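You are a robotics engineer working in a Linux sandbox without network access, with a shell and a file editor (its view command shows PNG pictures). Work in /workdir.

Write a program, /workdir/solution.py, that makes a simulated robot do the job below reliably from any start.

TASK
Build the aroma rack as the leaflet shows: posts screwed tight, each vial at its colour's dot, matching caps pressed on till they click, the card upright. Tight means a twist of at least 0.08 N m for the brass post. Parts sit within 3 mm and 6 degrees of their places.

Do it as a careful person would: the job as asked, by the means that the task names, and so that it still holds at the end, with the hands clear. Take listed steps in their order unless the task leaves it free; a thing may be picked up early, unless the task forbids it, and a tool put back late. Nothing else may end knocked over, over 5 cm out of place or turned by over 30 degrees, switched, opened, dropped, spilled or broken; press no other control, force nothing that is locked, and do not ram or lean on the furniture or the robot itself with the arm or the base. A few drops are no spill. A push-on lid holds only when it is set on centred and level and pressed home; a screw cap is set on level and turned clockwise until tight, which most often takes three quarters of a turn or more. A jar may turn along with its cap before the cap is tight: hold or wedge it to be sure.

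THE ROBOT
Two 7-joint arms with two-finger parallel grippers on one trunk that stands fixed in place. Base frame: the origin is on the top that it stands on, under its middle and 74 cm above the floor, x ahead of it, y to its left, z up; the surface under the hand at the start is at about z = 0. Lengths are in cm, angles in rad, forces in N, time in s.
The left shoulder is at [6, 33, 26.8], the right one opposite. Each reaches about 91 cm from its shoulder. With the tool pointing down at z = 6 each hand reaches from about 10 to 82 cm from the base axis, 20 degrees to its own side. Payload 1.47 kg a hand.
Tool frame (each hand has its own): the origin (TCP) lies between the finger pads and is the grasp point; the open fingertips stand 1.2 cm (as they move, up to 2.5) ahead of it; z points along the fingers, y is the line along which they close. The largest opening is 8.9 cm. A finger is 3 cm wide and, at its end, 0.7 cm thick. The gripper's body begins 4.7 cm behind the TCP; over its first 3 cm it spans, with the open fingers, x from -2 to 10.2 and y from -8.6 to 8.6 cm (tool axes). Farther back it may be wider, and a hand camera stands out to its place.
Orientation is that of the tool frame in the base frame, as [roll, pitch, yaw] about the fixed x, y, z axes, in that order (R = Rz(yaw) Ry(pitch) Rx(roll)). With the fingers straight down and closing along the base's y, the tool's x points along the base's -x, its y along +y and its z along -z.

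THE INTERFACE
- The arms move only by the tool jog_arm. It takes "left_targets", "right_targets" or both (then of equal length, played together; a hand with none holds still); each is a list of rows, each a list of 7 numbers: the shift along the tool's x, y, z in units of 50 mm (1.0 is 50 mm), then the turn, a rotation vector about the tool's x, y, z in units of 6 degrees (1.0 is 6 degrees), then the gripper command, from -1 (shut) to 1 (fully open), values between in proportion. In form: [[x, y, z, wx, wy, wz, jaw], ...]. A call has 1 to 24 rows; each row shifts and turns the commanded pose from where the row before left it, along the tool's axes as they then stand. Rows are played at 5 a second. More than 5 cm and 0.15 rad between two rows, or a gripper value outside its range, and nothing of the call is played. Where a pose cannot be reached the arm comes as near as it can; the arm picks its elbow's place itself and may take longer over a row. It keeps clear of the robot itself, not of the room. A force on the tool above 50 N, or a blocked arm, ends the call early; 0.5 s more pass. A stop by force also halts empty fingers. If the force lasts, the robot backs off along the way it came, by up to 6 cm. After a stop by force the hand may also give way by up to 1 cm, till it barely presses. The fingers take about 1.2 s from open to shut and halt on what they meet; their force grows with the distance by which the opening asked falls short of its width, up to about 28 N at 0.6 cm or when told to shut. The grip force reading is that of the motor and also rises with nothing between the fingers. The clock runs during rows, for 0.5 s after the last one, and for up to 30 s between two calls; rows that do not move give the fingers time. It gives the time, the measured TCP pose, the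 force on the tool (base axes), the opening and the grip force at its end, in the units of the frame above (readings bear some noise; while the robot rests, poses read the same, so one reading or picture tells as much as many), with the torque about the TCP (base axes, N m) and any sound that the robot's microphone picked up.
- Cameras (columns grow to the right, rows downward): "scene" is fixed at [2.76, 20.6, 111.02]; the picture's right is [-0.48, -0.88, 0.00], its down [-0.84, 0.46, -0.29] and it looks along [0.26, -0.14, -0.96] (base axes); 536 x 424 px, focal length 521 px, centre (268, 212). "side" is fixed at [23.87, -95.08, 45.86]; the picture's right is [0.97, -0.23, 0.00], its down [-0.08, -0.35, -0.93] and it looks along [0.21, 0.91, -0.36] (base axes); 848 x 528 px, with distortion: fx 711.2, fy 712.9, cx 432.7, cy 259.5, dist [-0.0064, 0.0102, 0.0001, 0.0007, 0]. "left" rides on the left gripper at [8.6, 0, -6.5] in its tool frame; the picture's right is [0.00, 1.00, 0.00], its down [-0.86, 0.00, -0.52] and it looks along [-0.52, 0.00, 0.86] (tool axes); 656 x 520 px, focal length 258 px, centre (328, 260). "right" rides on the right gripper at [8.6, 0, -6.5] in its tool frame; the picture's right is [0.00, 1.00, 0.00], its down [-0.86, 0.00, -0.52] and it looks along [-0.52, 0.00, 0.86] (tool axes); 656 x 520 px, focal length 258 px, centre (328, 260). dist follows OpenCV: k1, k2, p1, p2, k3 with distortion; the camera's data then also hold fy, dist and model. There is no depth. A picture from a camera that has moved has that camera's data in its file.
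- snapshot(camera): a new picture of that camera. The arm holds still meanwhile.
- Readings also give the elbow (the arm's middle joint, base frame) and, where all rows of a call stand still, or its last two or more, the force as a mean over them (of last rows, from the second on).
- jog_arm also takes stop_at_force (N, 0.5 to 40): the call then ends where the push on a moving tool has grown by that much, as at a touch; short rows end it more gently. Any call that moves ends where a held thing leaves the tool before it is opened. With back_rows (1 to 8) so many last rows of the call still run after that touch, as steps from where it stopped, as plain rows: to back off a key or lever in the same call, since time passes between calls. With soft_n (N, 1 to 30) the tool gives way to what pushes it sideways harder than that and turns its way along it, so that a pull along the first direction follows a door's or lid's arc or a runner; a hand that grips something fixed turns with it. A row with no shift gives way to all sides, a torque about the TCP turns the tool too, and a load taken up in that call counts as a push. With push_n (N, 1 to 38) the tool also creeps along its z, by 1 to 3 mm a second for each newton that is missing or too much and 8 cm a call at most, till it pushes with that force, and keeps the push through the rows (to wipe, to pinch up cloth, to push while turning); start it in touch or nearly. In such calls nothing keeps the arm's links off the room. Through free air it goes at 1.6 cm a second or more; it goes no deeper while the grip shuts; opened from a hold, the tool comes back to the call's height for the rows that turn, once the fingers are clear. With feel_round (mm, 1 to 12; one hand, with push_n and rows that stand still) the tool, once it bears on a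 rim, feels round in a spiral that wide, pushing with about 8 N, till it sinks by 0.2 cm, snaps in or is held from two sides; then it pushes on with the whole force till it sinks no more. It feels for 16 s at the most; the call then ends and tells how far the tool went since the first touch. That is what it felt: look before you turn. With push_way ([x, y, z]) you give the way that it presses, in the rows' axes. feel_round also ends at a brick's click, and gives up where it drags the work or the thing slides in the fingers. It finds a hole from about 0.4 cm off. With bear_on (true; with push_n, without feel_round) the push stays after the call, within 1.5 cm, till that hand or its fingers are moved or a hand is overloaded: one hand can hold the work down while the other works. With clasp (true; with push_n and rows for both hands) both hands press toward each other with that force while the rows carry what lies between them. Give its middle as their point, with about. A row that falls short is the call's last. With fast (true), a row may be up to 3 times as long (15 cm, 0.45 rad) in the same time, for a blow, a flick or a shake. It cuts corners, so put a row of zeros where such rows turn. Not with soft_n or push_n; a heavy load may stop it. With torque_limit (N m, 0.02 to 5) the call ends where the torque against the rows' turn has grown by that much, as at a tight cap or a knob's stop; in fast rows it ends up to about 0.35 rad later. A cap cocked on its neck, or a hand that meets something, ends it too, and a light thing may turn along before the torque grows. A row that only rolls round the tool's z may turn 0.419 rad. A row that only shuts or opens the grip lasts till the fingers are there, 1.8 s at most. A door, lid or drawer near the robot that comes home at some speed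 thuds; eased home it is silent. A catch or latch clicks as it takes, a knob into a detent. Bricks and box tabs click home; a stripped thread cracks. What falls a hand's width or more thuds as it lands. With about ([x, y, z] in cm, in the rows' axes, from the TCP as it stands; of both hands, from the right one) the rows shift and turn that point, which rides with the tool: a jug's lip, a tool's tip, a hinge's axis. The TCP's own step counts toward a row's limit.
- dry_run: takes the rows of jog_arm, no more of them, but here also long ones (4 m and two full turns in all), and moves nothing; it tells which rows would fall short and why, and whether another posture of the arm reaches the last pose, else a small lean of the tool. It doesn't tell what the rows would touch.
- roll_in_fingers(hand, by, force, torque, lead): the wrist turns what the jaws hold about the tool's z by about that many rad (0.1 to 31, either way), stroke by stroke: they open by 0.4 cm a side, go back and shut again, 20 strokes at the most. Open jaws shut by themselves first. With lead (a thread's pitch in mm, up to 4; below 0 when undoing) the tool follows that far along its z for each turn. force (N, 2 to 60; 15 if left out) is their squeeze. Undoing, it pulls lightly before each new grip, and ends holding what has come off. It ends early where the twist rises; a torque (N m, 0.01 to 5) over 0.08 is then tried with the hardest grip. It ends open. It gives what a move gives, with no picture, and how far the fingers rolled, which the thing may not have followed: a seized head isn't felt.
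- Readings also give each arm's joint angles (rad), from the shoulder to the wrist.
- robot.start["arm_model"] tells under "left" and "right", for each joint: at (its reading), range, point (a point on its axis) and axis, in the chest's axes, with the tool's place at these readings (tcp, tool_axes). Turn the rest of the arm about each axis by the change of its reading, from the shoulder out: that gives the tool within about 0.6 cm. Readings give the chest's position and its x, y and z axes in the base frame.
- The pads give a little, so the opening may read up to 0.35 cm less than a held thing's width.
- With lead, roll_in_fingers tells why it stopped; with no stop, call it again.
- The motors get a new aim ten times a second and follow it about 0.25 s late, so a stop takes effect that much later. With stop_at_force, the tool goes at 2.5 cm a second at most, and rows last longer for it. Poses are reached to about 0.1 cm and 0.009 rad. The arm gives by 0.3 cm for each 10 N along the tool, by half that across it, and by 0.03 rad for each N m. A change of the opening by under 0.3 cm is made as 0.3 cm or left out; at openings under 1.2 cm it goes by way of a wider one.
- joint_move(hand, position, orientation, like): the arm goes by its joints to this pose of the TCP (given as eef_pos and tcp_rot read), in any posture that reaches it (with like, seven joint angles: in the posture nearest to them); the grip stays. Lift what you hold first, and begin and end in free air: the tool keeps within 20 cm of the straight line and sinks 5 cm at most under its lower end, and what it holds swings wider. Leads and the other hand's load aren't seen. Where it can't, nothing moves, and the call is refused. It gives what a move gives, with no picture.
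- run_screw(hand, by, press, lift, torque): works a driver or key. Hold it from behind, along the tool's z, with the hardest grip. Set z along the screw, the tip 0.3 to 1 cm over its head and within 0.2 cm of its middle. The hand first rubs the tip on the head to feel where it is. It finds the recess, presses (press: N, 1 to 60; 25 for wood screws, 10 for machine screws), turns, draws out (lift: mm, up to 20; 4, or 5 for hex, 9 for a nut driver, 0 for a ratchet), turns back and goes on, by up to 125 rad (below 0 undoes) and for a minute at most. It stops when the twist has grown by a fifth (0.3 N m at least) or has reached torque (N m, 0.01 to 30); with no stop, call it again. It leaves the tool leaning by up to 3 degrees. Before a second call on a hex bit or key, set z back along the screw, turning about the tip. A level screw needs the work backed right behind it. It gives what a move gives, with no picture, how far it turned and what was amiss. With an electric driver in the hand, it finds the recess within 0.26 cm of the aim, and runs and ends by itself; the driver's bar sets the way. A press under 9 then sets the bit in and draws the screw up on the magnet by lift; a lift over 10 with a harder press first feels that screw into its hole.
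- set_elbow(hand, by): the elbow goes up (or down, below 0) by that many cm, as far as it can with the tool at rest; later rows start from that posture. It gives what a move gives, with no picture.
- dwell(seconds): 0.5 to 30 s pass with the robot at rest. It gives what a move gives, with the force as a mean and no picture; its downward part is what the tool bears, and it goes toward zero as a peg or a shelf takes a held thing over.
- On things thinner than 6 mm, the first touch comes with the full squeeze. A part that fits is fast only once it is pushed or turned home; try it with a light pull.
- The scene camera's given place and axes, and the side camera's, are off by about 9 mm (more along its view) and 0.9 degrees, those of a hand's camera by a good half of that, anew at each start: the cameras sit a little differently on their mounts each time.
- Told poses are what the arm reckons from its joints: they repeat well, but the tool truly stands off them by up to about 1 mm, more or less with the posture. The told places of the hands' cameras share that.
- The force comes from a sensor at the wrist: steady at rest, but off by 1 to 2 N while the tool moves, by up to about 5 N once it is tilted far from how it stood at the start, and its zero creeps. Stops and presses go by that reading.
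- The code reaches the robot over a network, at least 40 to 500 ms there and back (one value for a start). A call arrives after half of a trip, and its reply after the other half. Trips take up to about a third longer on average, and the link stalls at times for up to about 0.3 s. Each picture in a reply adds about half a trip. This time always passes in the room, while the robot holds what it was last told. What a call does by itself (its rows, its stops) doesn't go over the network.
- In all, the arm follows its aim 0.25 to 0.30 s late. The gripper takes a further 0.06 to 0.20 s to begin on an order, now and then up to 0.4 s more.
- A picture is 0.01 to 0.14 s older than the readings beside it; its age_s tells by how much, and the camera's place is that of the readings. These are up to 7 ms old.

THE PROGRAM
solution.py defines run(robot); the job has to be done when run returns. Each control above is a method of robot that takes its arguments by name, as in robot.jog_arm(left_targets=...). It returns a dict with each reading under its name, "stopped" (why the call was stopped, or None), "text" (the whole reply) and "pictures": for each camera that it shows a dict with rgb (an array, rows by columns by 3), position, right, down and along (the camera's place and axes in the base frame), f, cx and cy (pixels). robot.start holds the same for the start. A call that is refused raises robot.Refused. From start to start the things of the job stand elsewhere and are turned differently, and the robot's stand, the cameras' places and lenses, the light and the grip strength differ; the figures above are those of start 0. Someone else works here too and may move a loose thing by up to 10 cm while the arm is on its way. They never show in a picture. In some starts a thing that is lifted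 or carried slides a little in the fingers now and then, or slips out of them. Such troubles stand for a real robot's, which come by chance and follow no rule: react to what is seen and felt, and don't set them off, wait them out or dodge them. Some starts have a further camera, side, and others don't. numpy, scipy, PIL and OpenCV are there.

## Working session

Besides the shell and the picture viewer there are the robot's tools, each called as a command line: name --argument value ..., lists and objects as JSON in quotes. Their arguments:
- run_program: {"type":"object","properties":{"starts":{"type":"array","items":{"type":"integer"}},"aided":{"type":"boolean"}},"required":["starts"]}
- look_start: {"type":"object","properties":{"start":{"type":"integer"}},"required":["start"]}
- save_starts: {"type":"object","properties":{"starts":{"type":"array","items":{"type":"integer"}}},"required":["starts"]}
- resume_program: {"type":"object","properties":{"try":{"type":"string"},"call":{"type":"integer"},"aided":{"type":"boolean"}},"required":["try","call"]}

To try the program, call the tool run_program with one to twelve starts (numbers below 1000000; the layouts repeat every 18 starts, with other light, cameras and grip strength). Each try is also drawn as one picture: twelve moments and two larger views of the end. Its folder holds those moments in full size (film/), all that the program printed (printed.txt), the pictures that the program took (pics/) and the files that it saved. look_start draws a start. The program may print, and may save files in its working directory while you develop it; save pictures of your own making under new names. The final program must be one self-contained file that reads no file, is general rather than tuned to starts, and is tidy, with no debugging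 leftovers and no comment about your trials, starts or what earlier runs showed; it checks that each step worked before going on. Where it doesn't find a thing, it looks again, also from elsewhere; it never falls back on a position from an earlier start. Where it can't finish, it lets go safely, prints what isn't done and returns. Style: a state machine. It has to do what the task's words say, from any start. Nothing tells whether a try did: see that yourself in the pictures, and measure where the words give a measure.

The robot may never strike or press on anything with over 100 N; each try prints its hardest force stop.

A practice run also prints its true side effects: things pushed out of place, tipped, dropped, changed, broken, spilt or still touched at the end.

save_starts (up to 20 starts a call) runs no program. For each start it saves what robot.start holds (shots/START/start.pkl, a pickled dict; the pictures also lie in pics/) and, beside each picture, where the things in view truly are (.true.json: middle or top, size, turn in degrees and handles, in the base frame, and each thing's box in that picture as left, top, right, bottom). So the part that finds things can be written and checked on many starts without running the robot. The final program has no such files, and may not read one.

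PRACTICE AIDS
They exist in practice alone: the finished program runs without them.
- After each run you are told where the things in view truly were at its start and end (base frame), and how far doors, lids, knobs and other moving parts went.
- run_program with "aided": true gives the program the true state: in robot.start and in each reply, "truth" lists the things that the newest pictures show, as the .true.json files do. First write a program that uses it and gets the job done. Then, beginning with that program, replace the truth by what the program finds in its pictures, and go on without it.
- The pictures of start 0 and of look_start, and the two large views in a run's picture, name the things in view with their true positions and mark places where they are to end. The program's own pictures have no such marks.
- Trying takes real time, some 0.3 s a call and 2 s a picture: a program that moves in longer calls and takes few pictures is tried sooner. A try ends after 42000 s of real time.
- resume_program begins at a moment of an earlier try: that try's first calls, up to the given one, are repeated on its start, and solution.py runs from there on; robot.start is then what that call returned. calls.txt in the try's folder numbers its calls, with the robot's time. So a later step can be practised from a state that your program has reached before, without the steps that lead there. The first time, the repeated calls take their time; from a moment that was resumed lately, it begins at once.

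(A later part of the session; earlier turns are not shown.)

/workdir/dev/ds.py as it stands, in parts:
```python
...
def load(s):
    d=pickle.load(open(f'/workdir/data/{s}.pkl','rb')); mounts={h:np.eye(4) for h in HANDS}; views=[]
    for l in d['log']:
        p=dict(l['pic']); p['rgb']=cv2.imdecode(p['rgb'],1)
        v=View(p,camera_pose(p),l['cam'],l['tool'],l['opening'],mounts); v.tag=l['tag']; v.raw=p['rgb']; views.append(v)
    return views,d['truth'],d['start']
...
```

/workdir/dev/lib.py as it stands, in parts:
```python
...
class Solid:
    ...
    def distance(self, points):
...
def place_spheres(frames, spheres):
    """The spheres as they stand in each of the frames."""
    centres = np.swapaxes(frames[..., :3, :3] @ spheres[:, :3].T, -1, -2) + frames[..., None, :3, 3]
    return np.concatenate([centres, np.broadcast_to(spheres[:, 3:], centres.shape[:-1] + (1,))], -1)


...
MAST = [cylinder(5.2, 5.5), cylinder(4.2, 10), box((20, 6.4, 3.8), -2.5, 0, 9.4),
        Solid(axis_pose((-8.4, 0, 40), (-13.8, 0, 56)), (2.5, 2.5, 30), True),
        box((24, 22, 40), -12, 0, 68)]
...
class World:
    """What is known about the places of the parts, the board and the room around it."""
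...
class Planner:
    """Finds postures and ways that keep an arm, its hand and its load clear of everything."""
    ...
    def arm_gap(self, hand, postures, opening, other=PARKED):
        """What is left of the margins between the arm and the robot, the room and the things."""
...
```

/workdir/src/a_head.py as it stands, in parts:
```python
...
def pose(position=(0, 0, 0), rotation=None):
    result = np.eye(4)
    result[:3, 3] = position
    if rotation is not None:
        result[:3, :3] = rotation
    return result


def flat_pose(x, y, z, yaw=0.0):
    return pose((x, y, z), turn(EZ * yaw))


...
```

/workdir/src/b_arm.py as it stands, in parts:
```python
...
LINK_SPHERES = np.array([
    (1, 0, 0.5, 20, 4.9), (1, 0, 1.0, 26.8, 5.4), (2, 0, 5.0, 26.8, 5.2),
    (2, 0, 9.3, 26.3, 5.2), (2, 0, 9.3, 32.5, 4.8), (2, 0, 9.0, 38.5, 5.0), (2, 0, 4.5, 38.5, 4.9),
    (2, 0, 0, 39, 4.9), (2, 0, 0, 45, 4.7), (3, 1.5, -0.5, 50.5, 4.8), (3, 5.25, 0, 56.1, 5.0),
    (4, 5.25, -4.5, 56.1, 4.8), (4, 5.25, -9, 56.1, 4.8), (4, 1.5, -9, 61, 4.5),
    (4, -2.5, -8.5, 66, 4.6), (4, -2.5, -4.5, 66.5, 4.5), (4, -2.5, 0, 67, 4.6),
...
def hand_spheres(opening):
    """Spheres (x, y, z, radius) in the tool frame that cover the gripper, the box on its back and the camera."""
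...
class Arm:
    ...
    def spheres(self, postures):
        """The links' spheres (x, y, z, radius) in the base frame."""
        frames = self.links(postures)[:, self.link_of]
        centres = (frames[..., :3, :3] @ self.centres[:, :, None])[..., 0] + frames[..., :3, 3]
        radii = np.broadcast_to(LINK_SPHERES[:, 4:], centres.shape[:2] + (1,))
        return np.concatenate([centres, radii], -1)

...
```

View /workdir/v/a1.png

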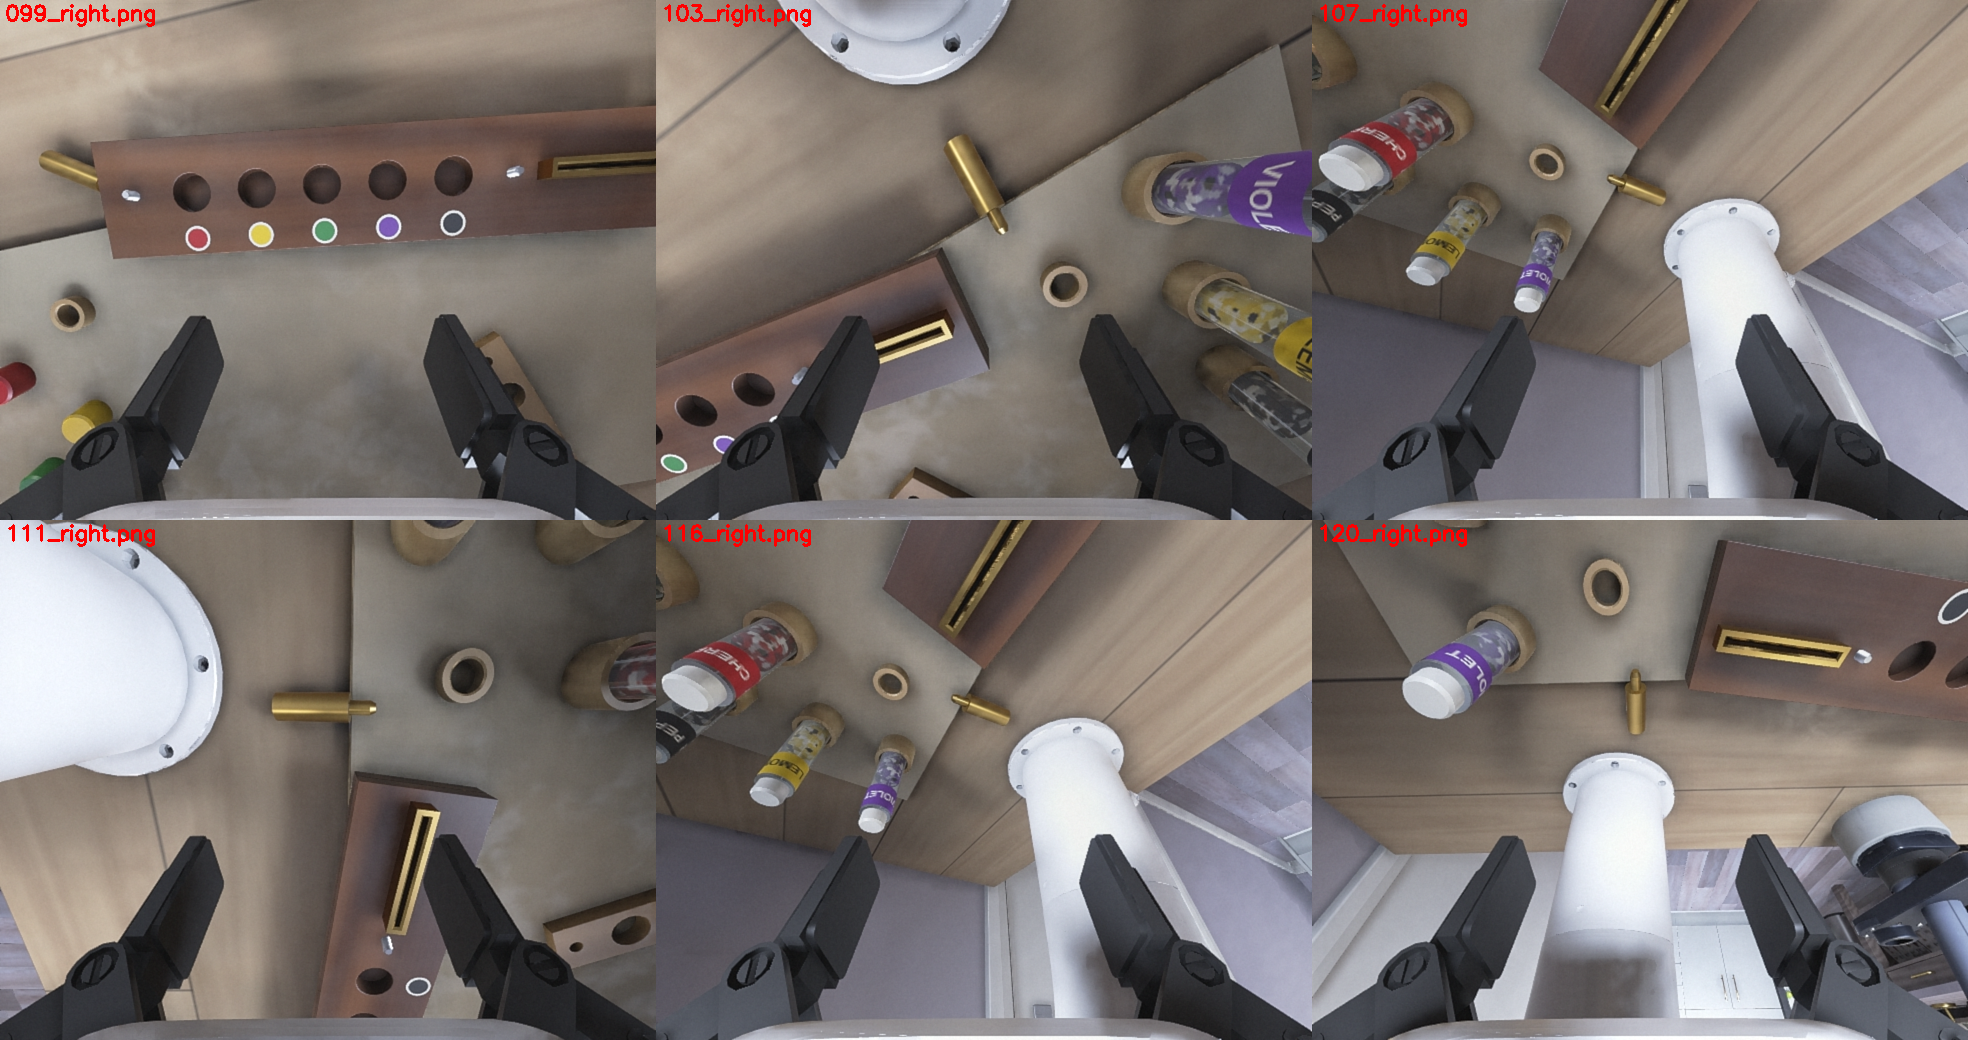

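View /workdir/v/a2.png

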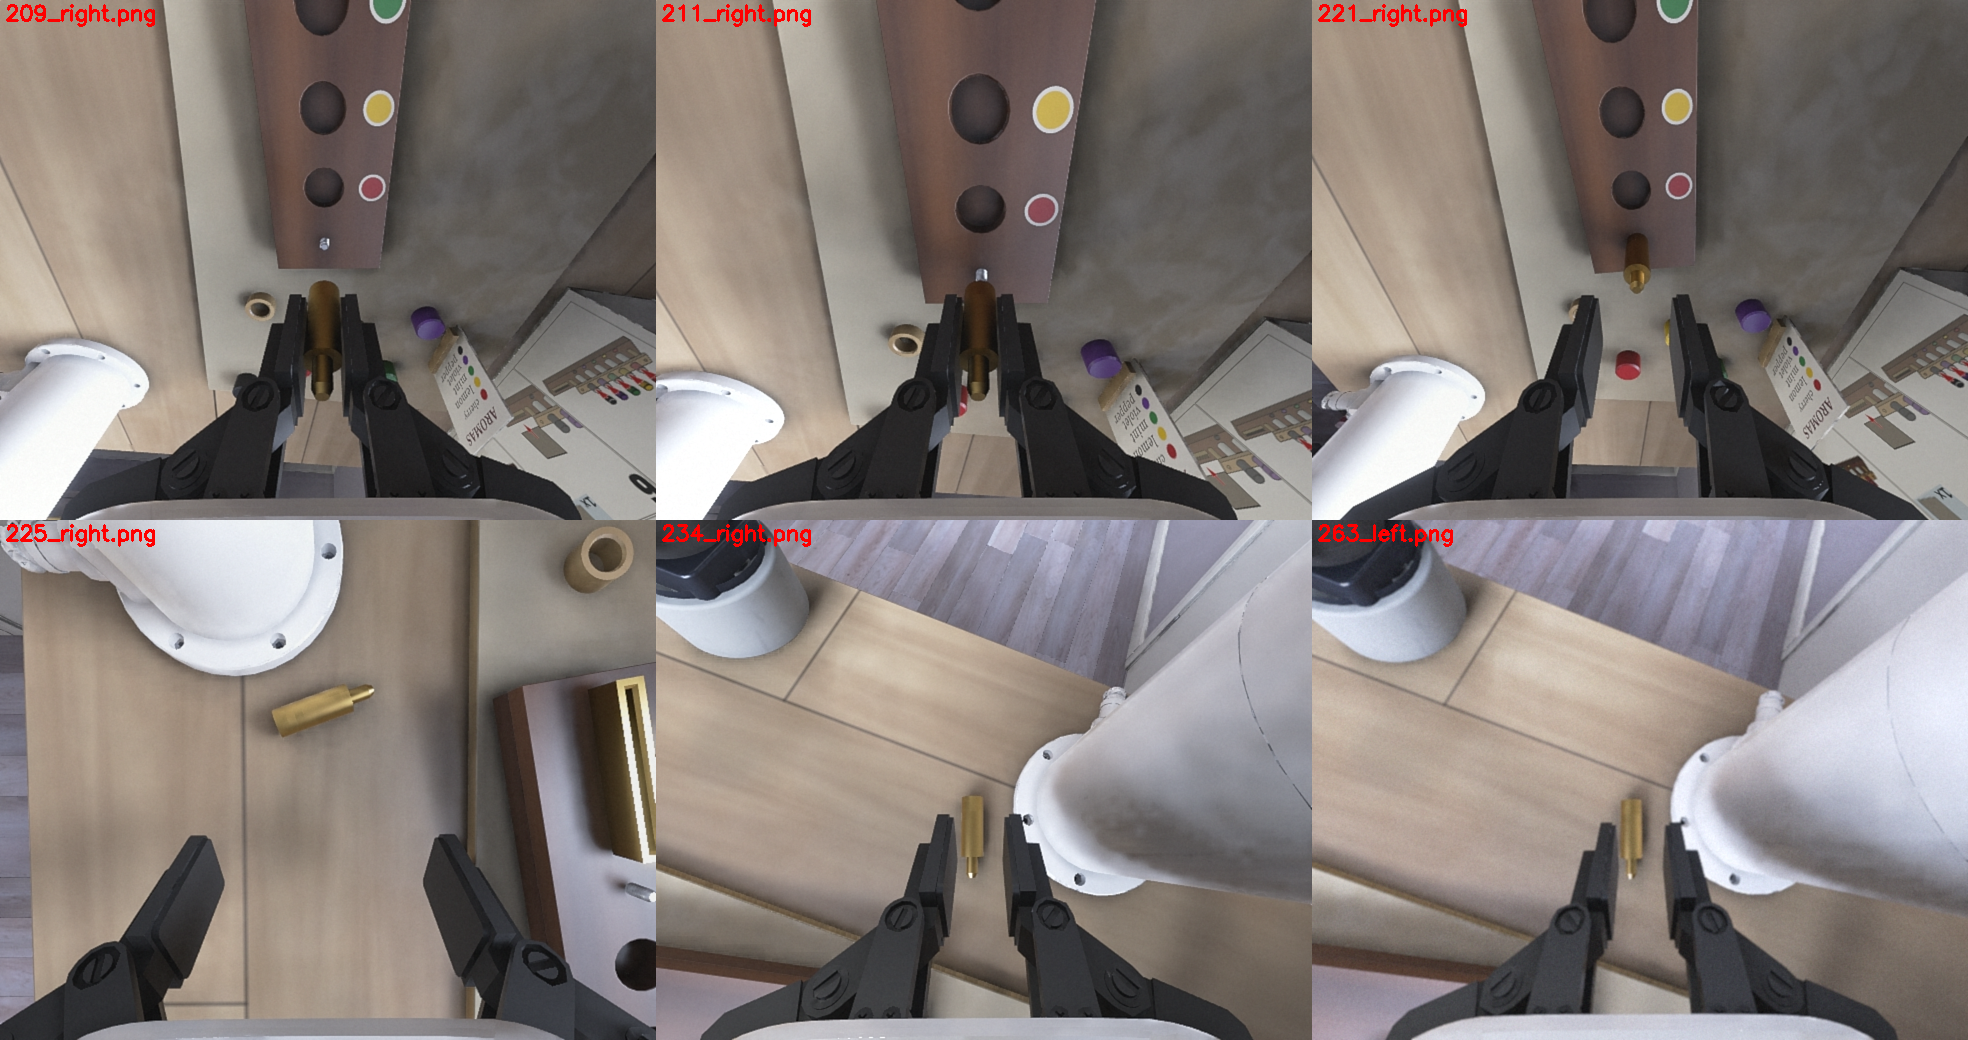

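View /workdir/v/a3.png

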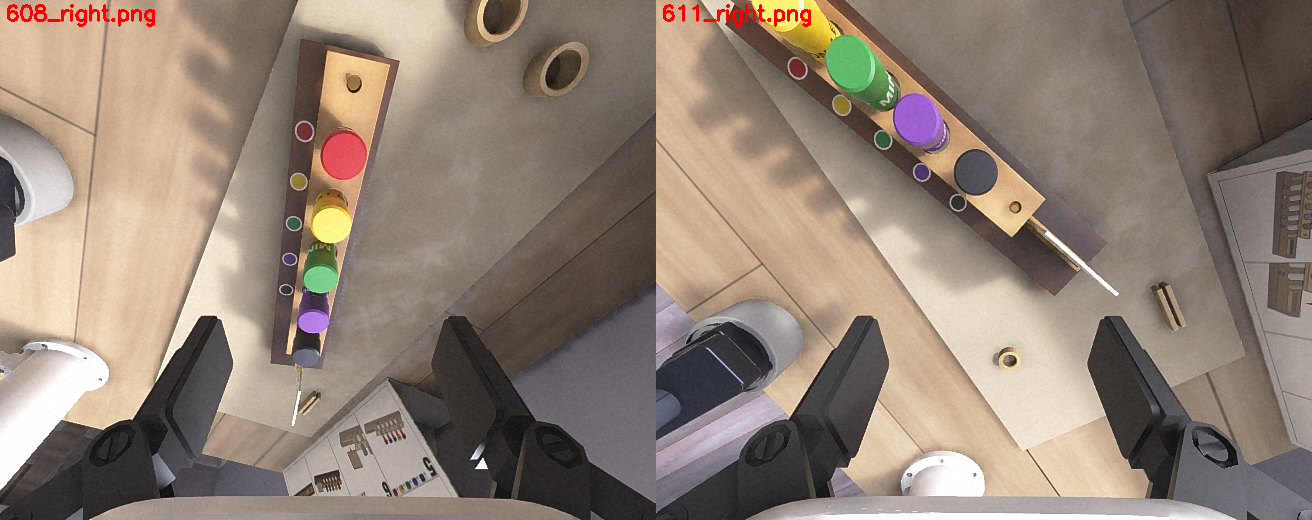

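```bash
cd /workdir && python dev/pics.py 074_start555 123 130 135 138 && sed -n 60,149p src/c_world.py && cat src/d_plan.py src/b_arm.py
```

```text
        a, b = (-half - start) / way, (half - start) / way
        enter, leave = np.minimum(a, b), np.maximum(a, b)
        if self.is_round:
            square = (way[:, :2] ** 2).sum(1)
            nearest = -(start * way)[:, :2].sum(1) / square
            chord = (half[0] ** 2 - (start[:, :2] ** 2).sum(1)) / square + nearest ** 2
            chord = np.sign(chord) * np.sqrt(np.abs(chord))
            enter[:, 0], leave[:, 0] = nearest - chord, nearest + chord
        return np.maximum(enter.max(1), 0) < np.minimum(leave.min(1), 1)


def near_sight(solids, points, eye):
    """Those of the solids that come near enough to the lines from the points to the eye to hide any."""
    balls, middle = np.array([solid.ball for solid in solids]), points.mean(0)
    offsets, way = balls[:, :3] - middle, eye - middle
    offsets -= np.outer(np.clip(offsets @ way / (way @ way), 0, 1), way)
    spread = np.linalg.norm(points - middle, axis=1).max()
    return itertools.compress(solids, np.linalg.norm(offsets, axis=1) < balls[:, 3] + spread)


def box(size, x=0.0, y=0.0, z=0.0):
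    return Solid(pose((x, y, z + size[2] / 2)), np.array(size) / 2)


def cylinder(radius, height, x=0.0, y=0.0, z=0.0):
    return Solid(pose((x, y, z + height / 2)), (radius, radius, height / 2), True)


def clearance(solids, spheres, limit=6.0):
    """The least gap between the solids and each set of spheres, at most the limit."""
    points, radii = spheres[..., :3].reshape(-1, 3), spheres[..., 3].ravel()
    gaps = np.full(len(points), limit)
    pad = radii + limit
    low, high = points.min(0) - pad.max(), points.max(0) + pad.max()
    for solid in solids:
        middle = solid.frame[:3, 3]
        if (middle + solid.extent < low).any() or (middle - solid.extent > high).any():
            continue
        near = np.flatnonzero(points[:, 2] - pad < middle[2] + solid.extent[2])
        for axis in (1, 0):
            near = near[np.abs(points[near, axis] - middle[axis]) < pad[near] + solid.extent[axis]]
        gaps[near] = np.minimum(gaps[near], solid.distance(points[near]) - radii[near])
    return gaps.reshape(spheres.shape[:-1]).min(-1)


def place_spheres(frames, spheres):
    """The spheres as they stand in each of the frames."""
    centres = np.swapaxes(frames[..., :3, :3] @ spheres[:, :3].T, -1, -2) + frames[..., None, :3, 3]
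    return np.concatenate([centres, np.broadcast_to(spheres[:, 3:], centres.shape[:-1] + (1,))], -1)


def sphere_grid(xs, ys, zs, radius):
    return np.array([point + (radius,) for point in itertools.product(xs, ys, zs)], float)


SHAPES = {
    "base": [box(BASE), box(HOLDER, SLOT_X, ROW_Y, BASE[2])] + [
        cylinder(STUD_RADIUS, STUD_HEIGHT, ROW_X + x, ROW_Y, BASE[2]) for x in (-PIN_HOLE_X, PIN_HOLE_X)],
    "rail": [box(RAIL)],
    "card": [box(CARD)],
    "post": [cylinder(POST_RADIUS, POST_SHOULDER), cylinder(PIN_RADIUS, POST_LENGTH)],
    "vial": [cylinder(VIAL_RADIUS, BAND[1]), cylinder(STOPPER_RADIUS, STOPPER[1])],
    "cap": [cylinder(CAP_RADIUS, CAP_RIM)]}
COVERS = {
    "base": sphere_grid(np.linspace(-18.5, 18.5, 32), (-3.4, 0, 3.4), (0.6, 1.6), 0.6),
    "rail": sphere_grid(np.linspace(-13.6, 13.6, 30), (-1.55, 1.55), (0.45,), 0.45),
    "card": sphere_grid(np.linspace(-3.3, 3.3, 7), (0,), np.linspace(0.2, 8.8, 6), 0.2),
    "post": sphere_grid((0,), (0,), np.linspace(0.8, 4.8, 6), POST_RADIUS),
    "vial": sphere_grid((0,), (0,), np.linspace(1.2, 8.5, 8), VIAL_RADIUS),
    "cap": np.array([tuple(0.45 * level(a))[:2] + (0.92, 0.92) for a in np.arange(6) * 60 * DEG])}
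MAST = [cylinder(5.2, 5.5), cylinder(4.2, 10), box((20, 6.4, 3.8), -2.5, 0, 9.4),
        Solid(axis_pose((-8.4, 0, 40), (-13.8, 0, 56)), (2.5, 2.5, 30), True),
        box((24, 22, 40), -12, 0, 68)]


class Part:
    """One part of the kit; pose is None while its place is unknown."""

    def __init__(self, kind, colour=None, number=None):
        self.kind, self.colour, self.pose = kind, colour, None
        self.name = " ".join(str(word) for word in (colour, kind, number) if word)
        self.last = self.seat = None
        self.done = self.doubted = False

    def unseat(self):
        self.seat, self.done, self.doubted = None, False, True

    def solids(self):
        return [] if self.pose is None else [solid.moved(self.pose) for solid in SHAPES[self.kind]]


# ---------------------------------------------------------------------------------------------
# Planning
# ---------------------------------------------------------------------------------------------

PARKED = np.array([1.6, 0.2, -1.7, 0.7, 0.0, 1.7, 0.0])
SINGULAR, JOINT_WEIGHTS, MOST_LEGS = 0.15, (1, 1, 1, 1, 0.7, 0.7, 0.4), 1500
POSTURE_STYLES = ((0, 0, 0), (0.9, -0.8, 0), (-0.9, 0.8, 0), (0, 0, 1.3), (0, 0, -1.3))


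class Trouble(Exception):
    """A step did not go as planned; the state machine decides what to do about it."""


class NoWay(Trouble):
    """An arm cannot get where it should; it has not moved against anything."""


class Blocked(Trouble):
    """An arm has run into something that was not known to be there."""


class Lost(Trouble):
    """A part is not where it was thought to be."""

    def __init__(self, part, why):
        super().__init__(f"the {part.name} {why}")
        self.part = part


class Hopeless(Trouble):
    """Trying again would not help."""


class Planner:
    """Finds postures and ways that keep an arm, its hand and its load clear of everything."""

    def __init__(self, start, world):
        chest = np.array(start["chest position"], float)
        self.arms = {hand: Arm(start["arm_model"][hand], chest) for hand in HANDS}
        self.arms["left"].low[0], self.arms["left"].high[0] = -LEFT_SHOULDER_TURN, LEFT_SHOULDER_TURN
        self.world, self.columns = world, []
        for arm in self.arms.values():
            x, y, _ = arm.foot
            world.feet += [cylinder(FOOT_RADIUS + 0.1, 1.4, x, y), box((6, 6.4, 5), x - 6.7, y, 1.2)]
            self.columns.append(cylinder(COLUMN_RADIUS, 20, x, y))
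        world.frame += self.columns
        self.random = np.random.default_rng(0)
        posture, arm = np.array([start["left_joint angles"]], float), self.arms["left"]
        spheres = np.vstack([arm.spheres(posture)[0], place_spheres(arm.tool(posture)[0], hand_spheres(OPEN))])
        world.least_y = max(world.least_y, (spheres[:, 1] + spheres[:, 3]).max() - 58.9)

    def hand_gaps(self, tools, opening, without=()):
        """The hand's gaps to the ground and to everything else that stands still."""
        spheres = place_spheres(tools, hand_spheres(opening))
        others = np.minimum(clearance(self.world.things(without), spheres, 2.0),
                            clearance(self.world.frame + self.world.room(), spheres, 3.0) - 0.7)
        return clearance(self.world.ground(), spheres, 2.0), others

    def arm_gap(self, hand, postures, opening, other=PARKED):
        """What is left of the margins between the arm and the robot, the room and the things."""
        arm, other_arm = self.arms[hand], self.arms[OTHER[hand]]
        links = arm.spheres(postures)
        gripper = hand_spheres(opening)
        gripper = np.vstack([gripper[gripper[:, 3] > 0.6], (0, 0, 1, 1.8)])
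        wrist, gripper = links[:, arm.link_of >= 5], place_spheres(arm.tool(postures), gripper)
        far = np.concatenate([wrist, gripper], 1)
        moving = np.concatenate([links[:, (arm.link_of > 1) & (arm.link_of < 5)], far], 1)
        opposite = np.vstack([other_arm.spheres(other[None])[0],
                              apply(other_arm.tool(other[None])[0], [(3, 0, -5)]).ravel().tolist() + [10]])

        def least(a, b):
            apart = np.linalg.norm(a[:, :, None, :3] - b[:, None, :, :3], axis=-1)
            return (apart - a[:, :, None, 3] - b[:, None, :, 3]).min((1, 2))

        return np.min([
            clearance(self.world.room(), moving) - 1.5,
            clearance(self.world.ground() + self.world.things(), links[:, arm.link_of >= 3]) - 1.5,
            clearance(self.columns, wrist) - 3.9, clearance(self.columns, gripper) - 2.6,
            clearance(MAST, moving) - 1.5, least(far, links[:, arm.link_of <= 2]) - 2.6,
            least(moving, opposite[None]) - 3.2], 0)

    def postures(self, hand, ways, opening):
        """Follows each way (a row of tool poses) with the arm: the first posture and its cost."""
        arm = self.arms[hand]
        best, costs = np.zeros((len(ways), 7)), np.full(len(ways), np.inf)
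        for style in POSTURE_STYLES:
            todo = np.flatnonzero(costs > 1.0)
            if not len(todo):
                break
            seeds = arm.guess(ways[todo, 0])
            seeds[:, [0, 2, 4]] += style
            first, good = arm.solve(ways[todo, 0], seeds, 24, 0.14, 0.0 if any(style) else 0.3)
            chain = [first]
            for step in range(1, ways.shape[1]):
                posture, arrived = arm.solve(ways[todo, step], chain[-1], 8, 0.03)
                good &= arrived & (np.abs(posture - chain[-1]).max(1) < 0.6)
                chain.append(posture)
            if not good.any():
                continue
            todo, chain = todo[good], np.stack(chain, 1)[good]
            free = self.arm_gap(hand, chain.reshape(-1, 7), opening).reshape(len(todo), -1).min(1)
            slack = np.minimum(chain - arm.low, arm.high - chain).min(1)
            cost = (3 * np.maximum(0, 0.25 - slack).sum(1) + 2 * np.maximum(0, 0.6 - slack[:, 6])
                    + 0.3 * np.abs(chain[:, 0, 2]) + 0.15 * np.abs(chain[:, 0, 4])
                    + 2 * np.maximum(0, 0.25 - np.abs(chain[:, :, 5]).min(1))
                    + 0.3 * np.maximum(0, 3 - free) + 3 * (free < 0.55))
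            cost[free < 0] = np.inf
            better = cost < costs[todo]
            best[todo[better]], costs[todo[better]] = chain[better, 0], cost[better]
        return best, costs

    def travel_gap(self, hand, postures, opening, load, other):
        """What is left of the wider margins that hold while the arm travels."""
        spheres, without = hand_spheres(opening), ()
        if load is not None:
            part, in_hand = load
            spheres, without = np.vstack([spheres, place_spheres(in_hand, COVERS[part.kind])]), (part,)
        spheres = place_spheres(self.arms[hand].tool(postures), spheres)
        solids = self.world.ground() + self.world.things(without) + self.world.frame + self.world.room()
        return np.minimum(clearance(solids, spheres, 3.0) - 2.5,
                          self.arm_gap(hand, postures, opening, other) - 1.5)

    def is_free(self, hand, a, b, *state):
        """Whether a straight joint move keeps the margins that its ends have, or leads out of a tight spot."""
        shares = np.linspace(0, 1, 3 + int(np.abs(b - a).max() / 0.04))
        line = a + shares[:, None] * (b - a)
        needed = max(min(*self.travel_gap(hand, np.array([a, b]), *state), 0) - 0.3, -2.4)
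        for postures in (line[::6], line):
            gaps = self.travel_gap(hand, postures, *state)
            if (gaps < np.minimum(needed, np.maximum.accumulate(gaps) - 0.05)).any():
                return False
        return True

    def route(self, hand, start, goal, trail, *state):
        """Postures to pass on straight joint moves from start to goal; the trail is how the arm came to the start."""
        nodes, checked = np.array([start, goal]), {}

        def is_free(leg):
            if leg not in checked:
                checked[leg] = self.is_free(hand, *nodes[list(leg)], *state)
            return checked[leg]

        if is_free((0, 1)):
            return self.split(hand, nodes)
        for extra in self.stopovers(hand, nodes, trail, *state):
            nodes = np.vstack([nodes, extra])
            spans = np.abs((nodes - nodes[:, None]) * JOINT_WEIGHTS).max(-1) + 0.5
            while len(checked) < MOST_LEGS:
                spans[tuple(zip(*(leg for leg, free in checked.items() if not free)))] = np.inf
                before, chain = dijkstra(spans, indices=0, return_predecessors=True)[1], [1]
                while chain[0] > 0:
                    chain.insert(0, before[chain[0]])
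                if chain[0] < 0:
                    break
                if all(map(is_free, sorted(zip(chain, chain[1:]), key=min))):
                    return self.split(hand, nodes[chain])
        raise NoWay(f"the {hand} arm has no free way")

    def stopovers(self, hand, ends, trail, *state):
        """Batches of free postures: first along the trail and above the ends, then ever wider around the line."""
        arm, least = self.arms[hand], min(self.travel_gap(hand, ends, *state).min(), 0)
        tools = np.array([shifted(tool, shift) for tool in arm.tool(ends) for shift in (
            6 * EZ, 14 * EZ, 12 * EZ + 10 * EX, 10 * unit(tool[:3, 3] - arm.foot) + 5 * EZ)])
        postures, tightest = np.vstack([arm.solve(tools, np.repeat(ends, 4, 0), 10, 0.15)[0], *trail[-3:]]), -2.0
        for spread in (0.25, 0.4, 0.55, 0.7, 0.85) * 4:
            free = self.travel_gap(hand, postures, *state) > max(least, tightest) - 0.05
            yield postures[free & (np.abs(postures[:, [1, 5]]).min(1) > SINGULAR)]
            postures = ends[0] + self.random.random((16, 1)) * (ends[1] - ends[0])
            postures += self.random.normal(0, spread, postures.shape)
            postures[::2, 2] = 0.5 - postures[::2, 0]
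            postures, tightest = np.clip(postures, arm.low + 0.2, arm.high - 0.2), -0.6

    def split(self, hand, postures):
        """Halves each leg until the tool keeps close to a straight line on it."""
        result = []
        for a, b in zip(postures, postures[1:]):
            shares = np.linspace(0, 1, 13)[:, None]
            places = self.arms[hand].tool(a + shares * (b - a))[:, :3, 3]
            off_line = np.linalg.norm(places - places[0] - shares * (places[-1] - places[0]), axis=1).max()
            sinking = min(places[0, 2], places[-1, 2]) - places[:, 2].min()
            middles = a + shares[[6, 5, 7, 4, 8]] * (b - a)
            middle = middles[np.argmax(np.minimum(np.abs(middles[:, 1]), SINGULAR))]
            result += self.split(hand, [a, middle, b]) if off_line > 16 or sinking > 3.5 else [b]
        return result


# ---------------------------------------------------------------------------------------------
# The robot's body: kinematics and covering spheres
# ---------------------------------------------------------------------------------------------

OPEN = 8.9
# Spheres of the right arm's links with all joints at zero, from its foot: link, x, y, z, radius.
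# The left arm is its mirror image.
LINK_SPHERES = np.array([
    (1, 0, 0.5, 20, 4.9), (1, 0, 1.0, 26.8, 5.4), (2, 0, 5.0, 26.8, 5.2),
    (2, 0, 9.3, 26.3, 5.2), (2, 0, 9.3, 32.5, 4.8), (2, 0, 9.0, 38.5, 5.0), (2, 0, 4.5, 38.5, 4.9),
    (2, 0, 0, 39, 4.9), (2, 0, 0, 45, 4.7), (3, 1.5, -0.5, 50.5, 4.8), (3, 5.25, 0, 56.1, 5.0),
    (4, 5.25, -4.5, 56.1, 4.8), (4, 5.25, -9, 56.1, 4.8), (4, 1.5, -9, 61, 4.5),
    (4, -2.5, -8.5, 66, 4.6), (4, -2.5, -4.5, 66.5, 4.5), (4, -2.5, 0, 67, 4.6),
    (4, -2.5, 0, 72.5, 4.3), (5, -2.5, -0.5, 77.5, 4.4), (5, -2.5, -5, 81.5, 3.6),
    (5, -2.5, -8.5, 85.5, 3.4), (5, -2.5, -8.5, 90.3, 4.2), (6, -2.5, -4, 90.3, 4.2),
    (6, -2.5, 0.5, 90.3, 4.3), (6, -6.5, 0, 89.5, 4.2), (6, -10.1, 0, 88.5, 4.4),
    (6, -10.1, 0, 94, 4.2), (6, -10.1, 0, 97.5, 4.2)], float)
FOOT_RADIUS, COLUMN_RADIUS = 6.4, 4.9
# The left shoulder turns no farther than this, which keeps that arm away from the door behind the robot.
LEFT_SHOULDER_TURN = 2.3


def reach_of_tips(opening):
    """How far the fingertips stand ahead of the TCP: they swing on 5.5 cm links."""
    return math.sqrt(5.5 ** 2 - (opening / 2 - 0.89) ** 2) - 3.01


def hand_spheres(opening):
    """Spheres (x, y, z, radius) in the tool frame that cover the gripper, the box on its back and the camera."""
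    tip, pad = reach_of_tips(opening), opening / 2
    finger = [(x, pad + 0.32, tip - back, 0.33) for x in np.linspace(-1.2, 1.2, 5)
              for back in (0.33, 0.8, 1.3)]
    finger += [(x, pad + y, tip - 0.05, 0.05) for x in (-1.45, 1.45) for y in (0.05, 0.6)]
    finger += [(x, pad + 1.1, tip - 1.65, 0.15) for x in (-1.4, -0.5, 0.5, 1.4)]
    finger += [(x, pad + 0.62, tip - back, 0.65) for x in (-0.95, 0, 0.95) for back in (2.1, 3, 3.9)]
    finger += [(0, pad + 1.3, tip - 5.2, 1.4), (0, pad + 2.9, tip - 6.3, 1.2),
               (0, pad + 3.9, tip - 7.2, 1.1)]
    spheres = finger + [(x, -y, z, r) for x, y, z, r in finger]
    spheres += [(x, y, -6.1, 1.5) for x in (-1.2, 1.2) for y in (-3.7, -1.25, 1.25, 3.7)]
    spheres += [(0, y, z, 3.7) for y in (-1.7, 1.7) for z in (-9.5, -13)]
    spheres += [(-4.1, y, z, 1.8) for y in (-0.8, 0.8) for z in (-9, -10.8)]
    spheres += [(8.8, y, -6.9, 1.9) for y in (-0.6, 0.6)] + [(6.6, 0, -8.4, 1.0), (4.6, 0, -9.8, 1.0)]
    return np.array(spheres)


class Arm:
    """Kinematics of one arm; every method takes a batch of postures or poses."""

    def __init__(self, model, chest):
        self.zero = np.array(model["at"], float)
        self.low, self.high = np.array(model["range"], float).T
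        self.point = np.array(model["point"], float) + chest
        self.axis = unit(model["axis"])
        axes = Rotation.from_matrix(np.array(model["tool_axes"], float).T).as_matrix()
        self.tcp = pose(np.array(model["tcp"], float) + chest, axes)
        self.cross = np.array([np.cross(axis, -np.eye(3)) for axis in self.axis])
        links = self.links(np.zeros((1, 7)))[0]
        self.point = np.array([apply(f, p) for f, p in zip(links, self.point)])
        self.axis = np.array([f[:3, :3] @ a for f, a in zip(links, self.axis)])
        self.cross = np.array([np.cross(axis, -np.eye(3)) for axis in self.axis])
        self.tcp, self.zero = links[7] @ self.tcp, np.zeros(7)
        self.foot = self.point[0] * (1, 1, 0)
        self.sense = float(np.sign(self.axis[0, 2]))
        self.wrist_sense = float(np.sign(self.axis[6] @ self.tcp[:3, 2]))
        self.link_of = LINK_SPHERES[:, 0].astype(int)
        self.centres = LINK_SPHERES[:, 1:4] * (1, self.sense, 1) + self.foot

    def links(self, postures):
        """How each link has moved from the zero posture, the fixed foot first."""
        angles = (np.asarray(postures, float) - self.zero)[..., None, None]
        turns = np.eye(3) + np.sin(angles) * self.cross + (1 - np.cos(angles)) * (self.cross @ self.cross)
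        steps = np.zeros(turns.shape[:2] + (4, 4))
        steps[..., :3, :3], steps[..., 3, 3] = turns, 1
        steps[..., :3, 3] = self.point - (turns @ self.point[:, :, None])[..., 0]
        frames = [np.broadcast_to(np.eye(4), steps[:, 0].shape)]
        for joint in range(7):
            frames.append(frames[-1] @ steps[:, joint])
        return np.stack(frames, 1)

    def tool(self, postures):
        return self.links(postures)[:, 7] @ self.tcp

    def spheres(self, postures):
        """The links' spheres (x, y, z, radius) in the base frame."""
        frames = self.links(postures)[:, self.link_of]
        centres = (frames[..., :3, :3] @ self.centres[:, :, None])[..., 0] + frames[..., :3, 3]
        radii = np.broadcast_to(LINK_SPHERES[:, 4:], centres.shape[:2] + (1,))
        return np.concatenate([centres, radii], -1)

    def guess(self, targets):
        """Elbow-up postures that point the arm at the targets with the wrist rolled to suit."""
        wrists = targets[:, :3, 3] - 22 * targets[:, :3, 2] - self.foot
        bearing = np.arctan2(wrists[:, 1], wrists[:, 0])
        postures = np.tile([0, -0.2, 0, 2.2, 0, 1.1, 0], (len(targets), 1))
        postures[:, 0] = bearing * self.sense
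        upright = self.tool(postures)
        step = np.swapaxes(upright[:, :3, :3], 1, 2) @ targets[:, :3, :3]
        roll = np.arctan2(step[:, 1, 0] - step[:, 0, 1], step[:, 0, 0] + step[:, 1, 1])
        postures[:, 6] = roll * self.wrist_sense
        return np.clip(postures, self.low + 0.1, self.high - 0.1)

    def solve(self, targets, seeds, rounds=30, margin=0.06, settle=0.0):
        """Damped least squares from the seeds; gives the postures and which of them arrived."""
        postures = np.array(np.broadcast_to(seeds, (len(targets), 7)), float)
        low, high = self.low + margin, self.high - margin
        for count in range(rounds + 1):
            frames = self.links(postures)
            tools = frames[:, 7] @ self.tcp
            spin = Rotation.from_matrix(targets[:, :3, :3] @ np.swapaxes(tools[:, :3, :3], 1, 2))
            error = np.hstack([(targets[:, :3, 3] - tools[:, :3, 3]) / 30, spin.as_rotvec()])
            size = np.linalg.norm(error, axis=1)
            if count == rounds or (size.max() < 2e-4 and not settle):
                return postures, size < 3e-3
            axes = (frames[:, :7, :3, :3] @ self.axis[:, :, None])[..., 0]
            points = (frames[:, :7, :3, :3] @ self.point[:, :, None])[..., 0] + frames[:, :7, :3, 3]
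            levers = np.cross(axes, tools[:, None, :3, 3] - points) / 30
            jacobian = np.concatenate([levers, axes], -1)
            push = (jacobian @ error[:, :, None])[..., 0]
            jacobian *= ~(((postures <= low) & (push < 0)) | ((postures >= high) & (push > 0)))[..., None]
            normal = np.swapaxes(jacobian, 1, 2) @ jacobian
            normal += (1e-4 + 0.05 * size ** 2)[:, None, None] * np.eye(6)
            drift = np.zeros_like(postures)
            if count < rounds - 5:
                drift[:, 2] = -settle * postures[:, 2]
            error -= (drift[:, None] @ jacobian)[:, 0]
            step = drift + (jacobian @ np.linalg.solve(normal, error[:, :, None]))[..., 0]
            step /= np.maximum(1, np.abs(step).max(1, keepdims=True) / 0.5)
            postures = np.clip(postures + step, low, high)
```

View /workdir/v/a.png

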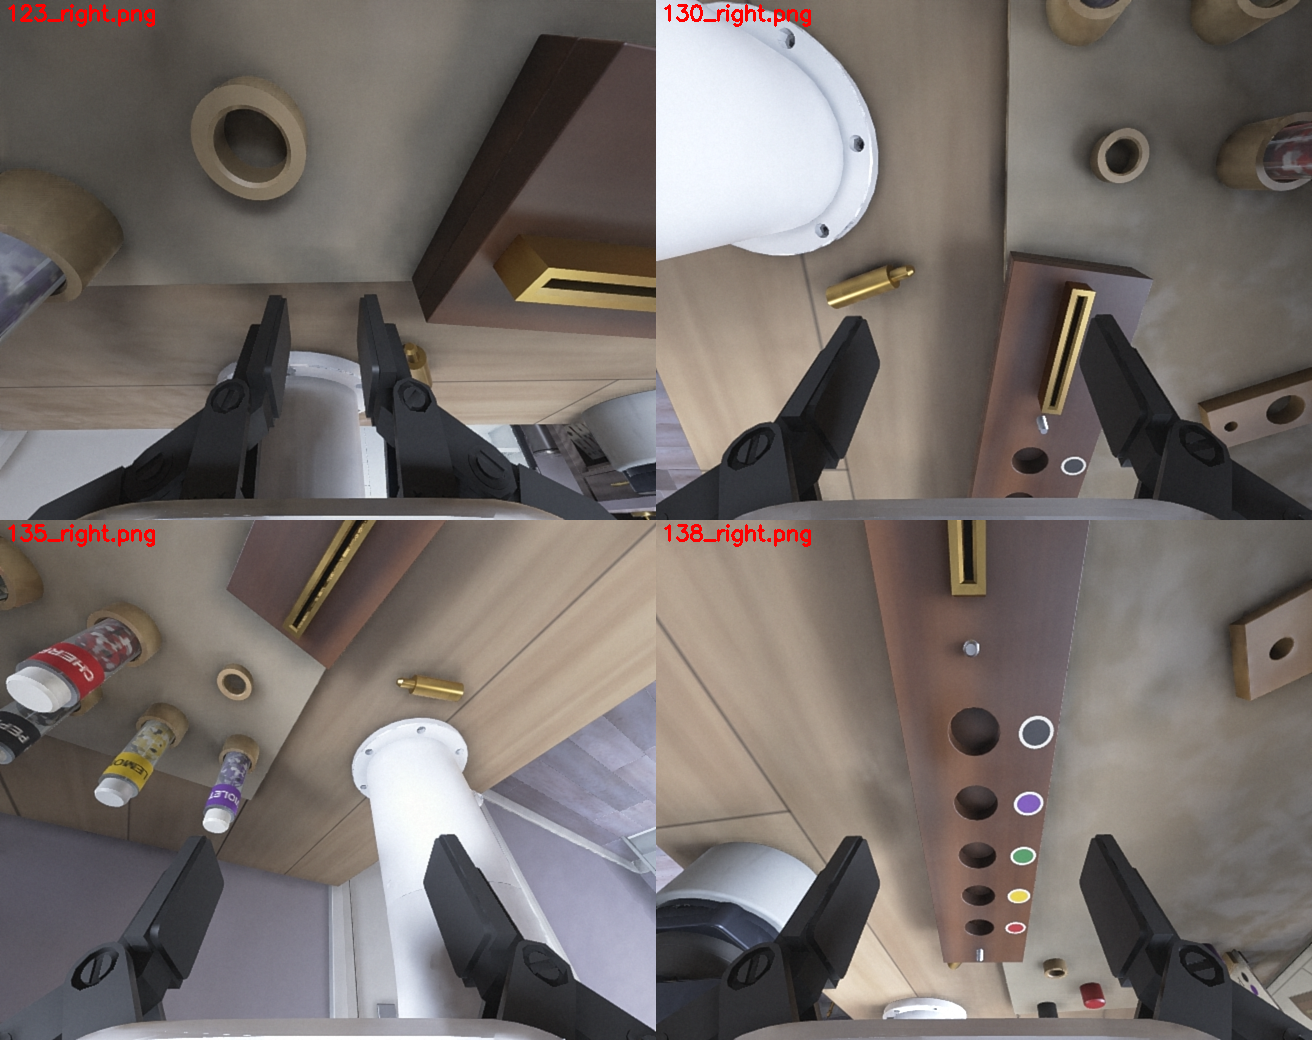

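```bash
cd /workdir && cat > solution.py <<'EOF'
def run(robot):
    print(robot.start["text"])
    print(robot.dry_run(right_targets=[[0, 0, 0.2, 0, 0, 0, -0.3]] * 5)["text"])
    robot.snapshot(camera="right")
    robot.snapshot(camera="scene")
EOF
```

```text
(no output)
```

resume_program --try "074_start555" --call 199 --aided true

```text
start 555: the program ran to its end; ended at 502 s after 3 calls; force stops 0; side effects: none; picture: runs/075_start555/film.png
truly, at the start (base frame, cm): aroma rack base middle [21.1, 7.6, 2.6], turned 82.0 degrees; holed rail middle [47.9, 18.7, 1.4], turned -157.0 degrees; cherry vial middle [33.2, 32.2, 5.8], turned -90.0 degrees; lemon vial middle [30.2, 39.2, 5.8], turned -90.0 degrees; mint vial middle [40.2, 32.2, 5.8], turned -90.0 degrees; violet vial middle [23.2, 39.2, 5.8], turned -90.0 degrees; pepper vial middle [37.2, 39.2, 5.8], turned -90.0 degrees; key card middle [45.2, -20.8, 5.4], turned -90.0 degrees; brass post middle [18.2, 30.7, 1.4], turned -180.0 degrees; brass post middle [15.7, -13.5, 0.8], turned -34.0 degrees; red vial cap middle [30.2, -24.8, 1.8], turned -90.0 degrees; yellow vial cap middle [34.9, -19.6, 1.8], turned 56.0 degrees; green vial cap middle [39.6, -25.2, 1.8], turned 82.0 degrees; purple vial cap middle [41.5, -16.9, 1.8], turned 104.0 degrees; black vial cap middle [24.5, -30.0, 1.8], turned -152.0 degrees; beige work board middle [35.7, 7.2, 1.6], turned -90.0 degrees
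truly, at the end (base frame, cm): aroma rack base middle [27.6, 7.1, 2.6], turned 100.0 degrees; holed rail middle [47.9, 18.7, 1.4], turned -157.0 degrees; cherry vial middle [33.2, 32.2, 5.8], turned -90.0 degrees; lemon vial middle [30.2, 39.2, 5.8], turned -90.0 degrees; mint vial middle [40.2, 32.2, 5.8], turned -90.0 degrees; violet vial middle [23.2, 39.2, 5.8], turned -90.0 degrees; pepper vial middle [37.2, 39.2, 5.8], turned -90.0 degrees; key card middle [45.2, -20.8, 5.4], turned -90.0 degrees; brass post middle [11.3, 24.8, 0.8], turned -70.0 degrees; brass post middle [30.2, -9.3, 5.9], turned -176.0 degrees; red vial cap middle [30.2, -24.8, 1.8], turned -90.0 degrees; yellow vial cap middle [34.9, -19.6, 1.8], turned 56.0 degrees; green vial cap middle [39.6, -25.2, 1.8], turned 82.0 degrees; purple vial cap middle [41.5, -16.9, 1.8], turned 104.0 degrees; black vial cap middle [24.5, -30.0, 1.8], turned -152.0 degrees; beige work board middle [35.7, 7.2, 1.6], turned -90.0 degrees
t: 500.6
left_eef_pos: [49.09, 27.7, 74.32]
left_tcp_rot: [-2.872, -0.751, -0.086]
left_contact_force: [-0.2, 0.0, 0.2]
left_ft_torque: [0.0, 0.01, 0.0]
left_gripper_width: 8.88
left_grip_force: 0.1
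left_joint angles: [1.677, 0.185, -1.731, 0.721, -0.04, 1.691, 0.017]
left_elbow: [10.7, 27.89, 55.79]
right_eef_pos: [13.5, 25.17, 5.53]
right_tcp_rot: [2.969, -0.806, -2.668]
right_contact_force: [0.3, -0.6, -0.3]
right_ft_torque: [0.06, 0.06, -0.09]
right_gripper_width: 2.2
right_grip_force: 0.0
right_joint angles: [1.211, 1.012, -0.037, 1.115, 0.667, 1.58, -2.552]
right_elbow: [15.9, -7.2, 37.88]
right hand out of reach, approached as far as the arm can: row 2 (row 2: the arm would meet the robot's body; short by 0.4 cm and 0.0 rad)
right joints allow a turn about the tool's z of: [0.349, -0.524]
chest position: [0.0, -0.01, 26.79]
chest axes: [[1.0, 0.0, 0.0], [0.0, 1.0, 0.0], [0.0, 0.0, 1.0]]
right hand would fall short: row 1, 2, 3, 4, 5 (row 1: the arm would meet the robot's body; short by 1.0 cm and 0.0 rad; no clear posture reaches the last pose from here)
```

```bash
cd /workdir && cp data/final_072.py solution.py && md5sum solution.py && ls runs/075*/pics
```

```text
8d09f4fbc1c64f36f219a0c61e2c4724  solution.py
239_right.json
239_right.png
240_scene.json
240_scene.png
```

```bash
cd /workdir/dev && cat > t555.py <<'EOF'
from ds import *
w=World(); pl=Planner(pickle.load(open('/workdir/data/3.world','rb'))[1],w); w.board=flat_pose(35.7,7.2,0,0)
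T=pose((13.5,25.17,5.53),Rotation.from_euler('xyz',[2.969,-0.806,-2.668]).as_matrix())
q=np.array([[1.211,1.012,-0.037,1.115,0.667,1.58,-2.552]])
print(T); print(pl.arms['left'].foot)
for op in (2.2,8.9):
    S=place_spheres(T,hand_spheres(op)); H=hand_spheres(op)
    for name,sol in (('col',pl.columns[0]),('col1',pl.columns[1]),('foot',w.feet[0]),('foot2',w.feet[2]),*[('mast%d'%i,m) for i,m in enumerate(MAST[:3])]):
        g=sol.distance(S[:,:3])-S[:,3]; i=np.argsort(g)[:2]; print(op,name,g[i],H[i[0]],S[i[0]])
arm=pl.arms['right']; L=arm.spheres(q)[0]
for name,sol in (('col',pl.columns[0]),('col1',pl.columns[1]),*[('mast%d'%i,m) for i,m in enumerate(MAST)]):
    g=sol.distance(L[:,:3])-L[:,3]; i=np.argmin(g); print(name,g[i],LINK_SPHERES[i])
print(pl.arm_gap('right',q,2.2))
O=pl.arms['left'].spheres(np.array([[1.677,0.185,-1.731,0.721,-0.04,1.691,0.017]]))[0]
S=np.vstack([L,place_spheres(T,hand_spheres(2.2))]); D=np.linalg.norm(S[:,None,:3]-O[None,:,:3],axis=-1)-S[:,None,3]-O[None,:,3]; i,j=np.unravel_index(D.argmin(),D.shape); print(D.min(),S[i],O[j])
EOF
python t555.py; grep -l "dry_run" *.py; grep -h "out of reach, approached" ../runs/*/log.txt | grep -o "(row.*" | cut -c1-70 | sed 's/[0-9.]\+/N/g' | sort | uniq -c
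```

```text
[[-0.62 -0.34 -0.71 13.5 ]
 [-0.32  0.93 -0.17 25.17]
 [ 0.72  0.12 -0.68  5.53]
 [ 0.    0.    0.    1.  ]]
[ 6. 33.  0.]
2.2 col [3.23 3.37] [1.4  2.2  0.84 0.15] [11.3  26.64  6.23  0.15]
2.2 col1 [49.67 49.74] [ 8.8 -0.6 -6.9  1.9] [13.19 23.01 16.51  1.9 ]
2.2 foot [2.68 2.85] [-1.45  1.7   2.44  0.05] [12.09 26.8   3.02  0.05]
2.2 foot2 [48.6  48.98] [ 0.   -5.   -4.71  1.1 ] [18.55 21.31  8.15  1.1 ]
2.2 mast0 [20.18 20.37] [ 1.45 -1.7   2.44  0.05] [11.45 22.71  4.71  0.05]
2.2 mast1 [21.18 21.35] [ 1.45 -1.7   2.44  0.05] [11.45 22.71  4.71  0.05]
2.2 mast2 [18.98 19.96] [ 8.8 -0.6 -6.9  1.9] [13.19 23.01 16.51  1.9 ]
8.9 col [0.61 0.76] [1.45 5.05 1.13 0.05] [10.09 29.23  6.4   0.05]
8.9 col1 [47.44 47.84] [ 0.   -8.35 -6.02  1.1 ] [20.61 18.41  8.64  1.1 ]
8.9 foot [2.83 2.86] [-1.45  4.5   1.13  0.05] [12.06 29.63  4.25  0.05]
8.9 foot2 [46.4  46.72] [ 0.   -8.35 -6.02  1.1 ] [20.61 18.41  8.64  1.1 ]
8.9 mast0 [18.73 18.91] [ 1.45 -5.05  1.13  0.05] [13.51 19.81  5.2   0.05]
8.9 mast1 [19.73 19.91] [ 1.45 -5.05  1.13  0.05] [13.51 19.81  5.2   0.05]
8.9 mast2 [18.1  18.13] [ 1.45 -5.05  1.13  0.05] [13.51 19.81  5.2   0.05]
col 11.367506433980509 [  6.  -10.1   0.   97.5   4.2]
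col1 -4.9 [ 1.   0.   0.5 20.   4.9]
mast0 26.50032344245044 [ 2.   0.   9.  38.5  5. ]
mast1 23.22708976950195 [ 2.   0.   9.  38.5  5. ]
mast2 21.316950429640187 [ 2.   0.   9.  38.5  5. ]
mast3 14.372143280761758 [ 2.   0.   9.  38.5  5. ]
mast4 28.263357085238393 [ 3.   1.5 -0.5 50.5  4.8]
[0.73]
5.186767530388352 [12.78 24.13 16.66  1.9 ] [ 5.5  33.05 20.    4.9 ]
p10.py
p7.py
      9 (row N: the arm is stretched; short by N cm and N rad) | right joi
      9 (row N: the arm would meet the robot's body; short by N cm and N r
```

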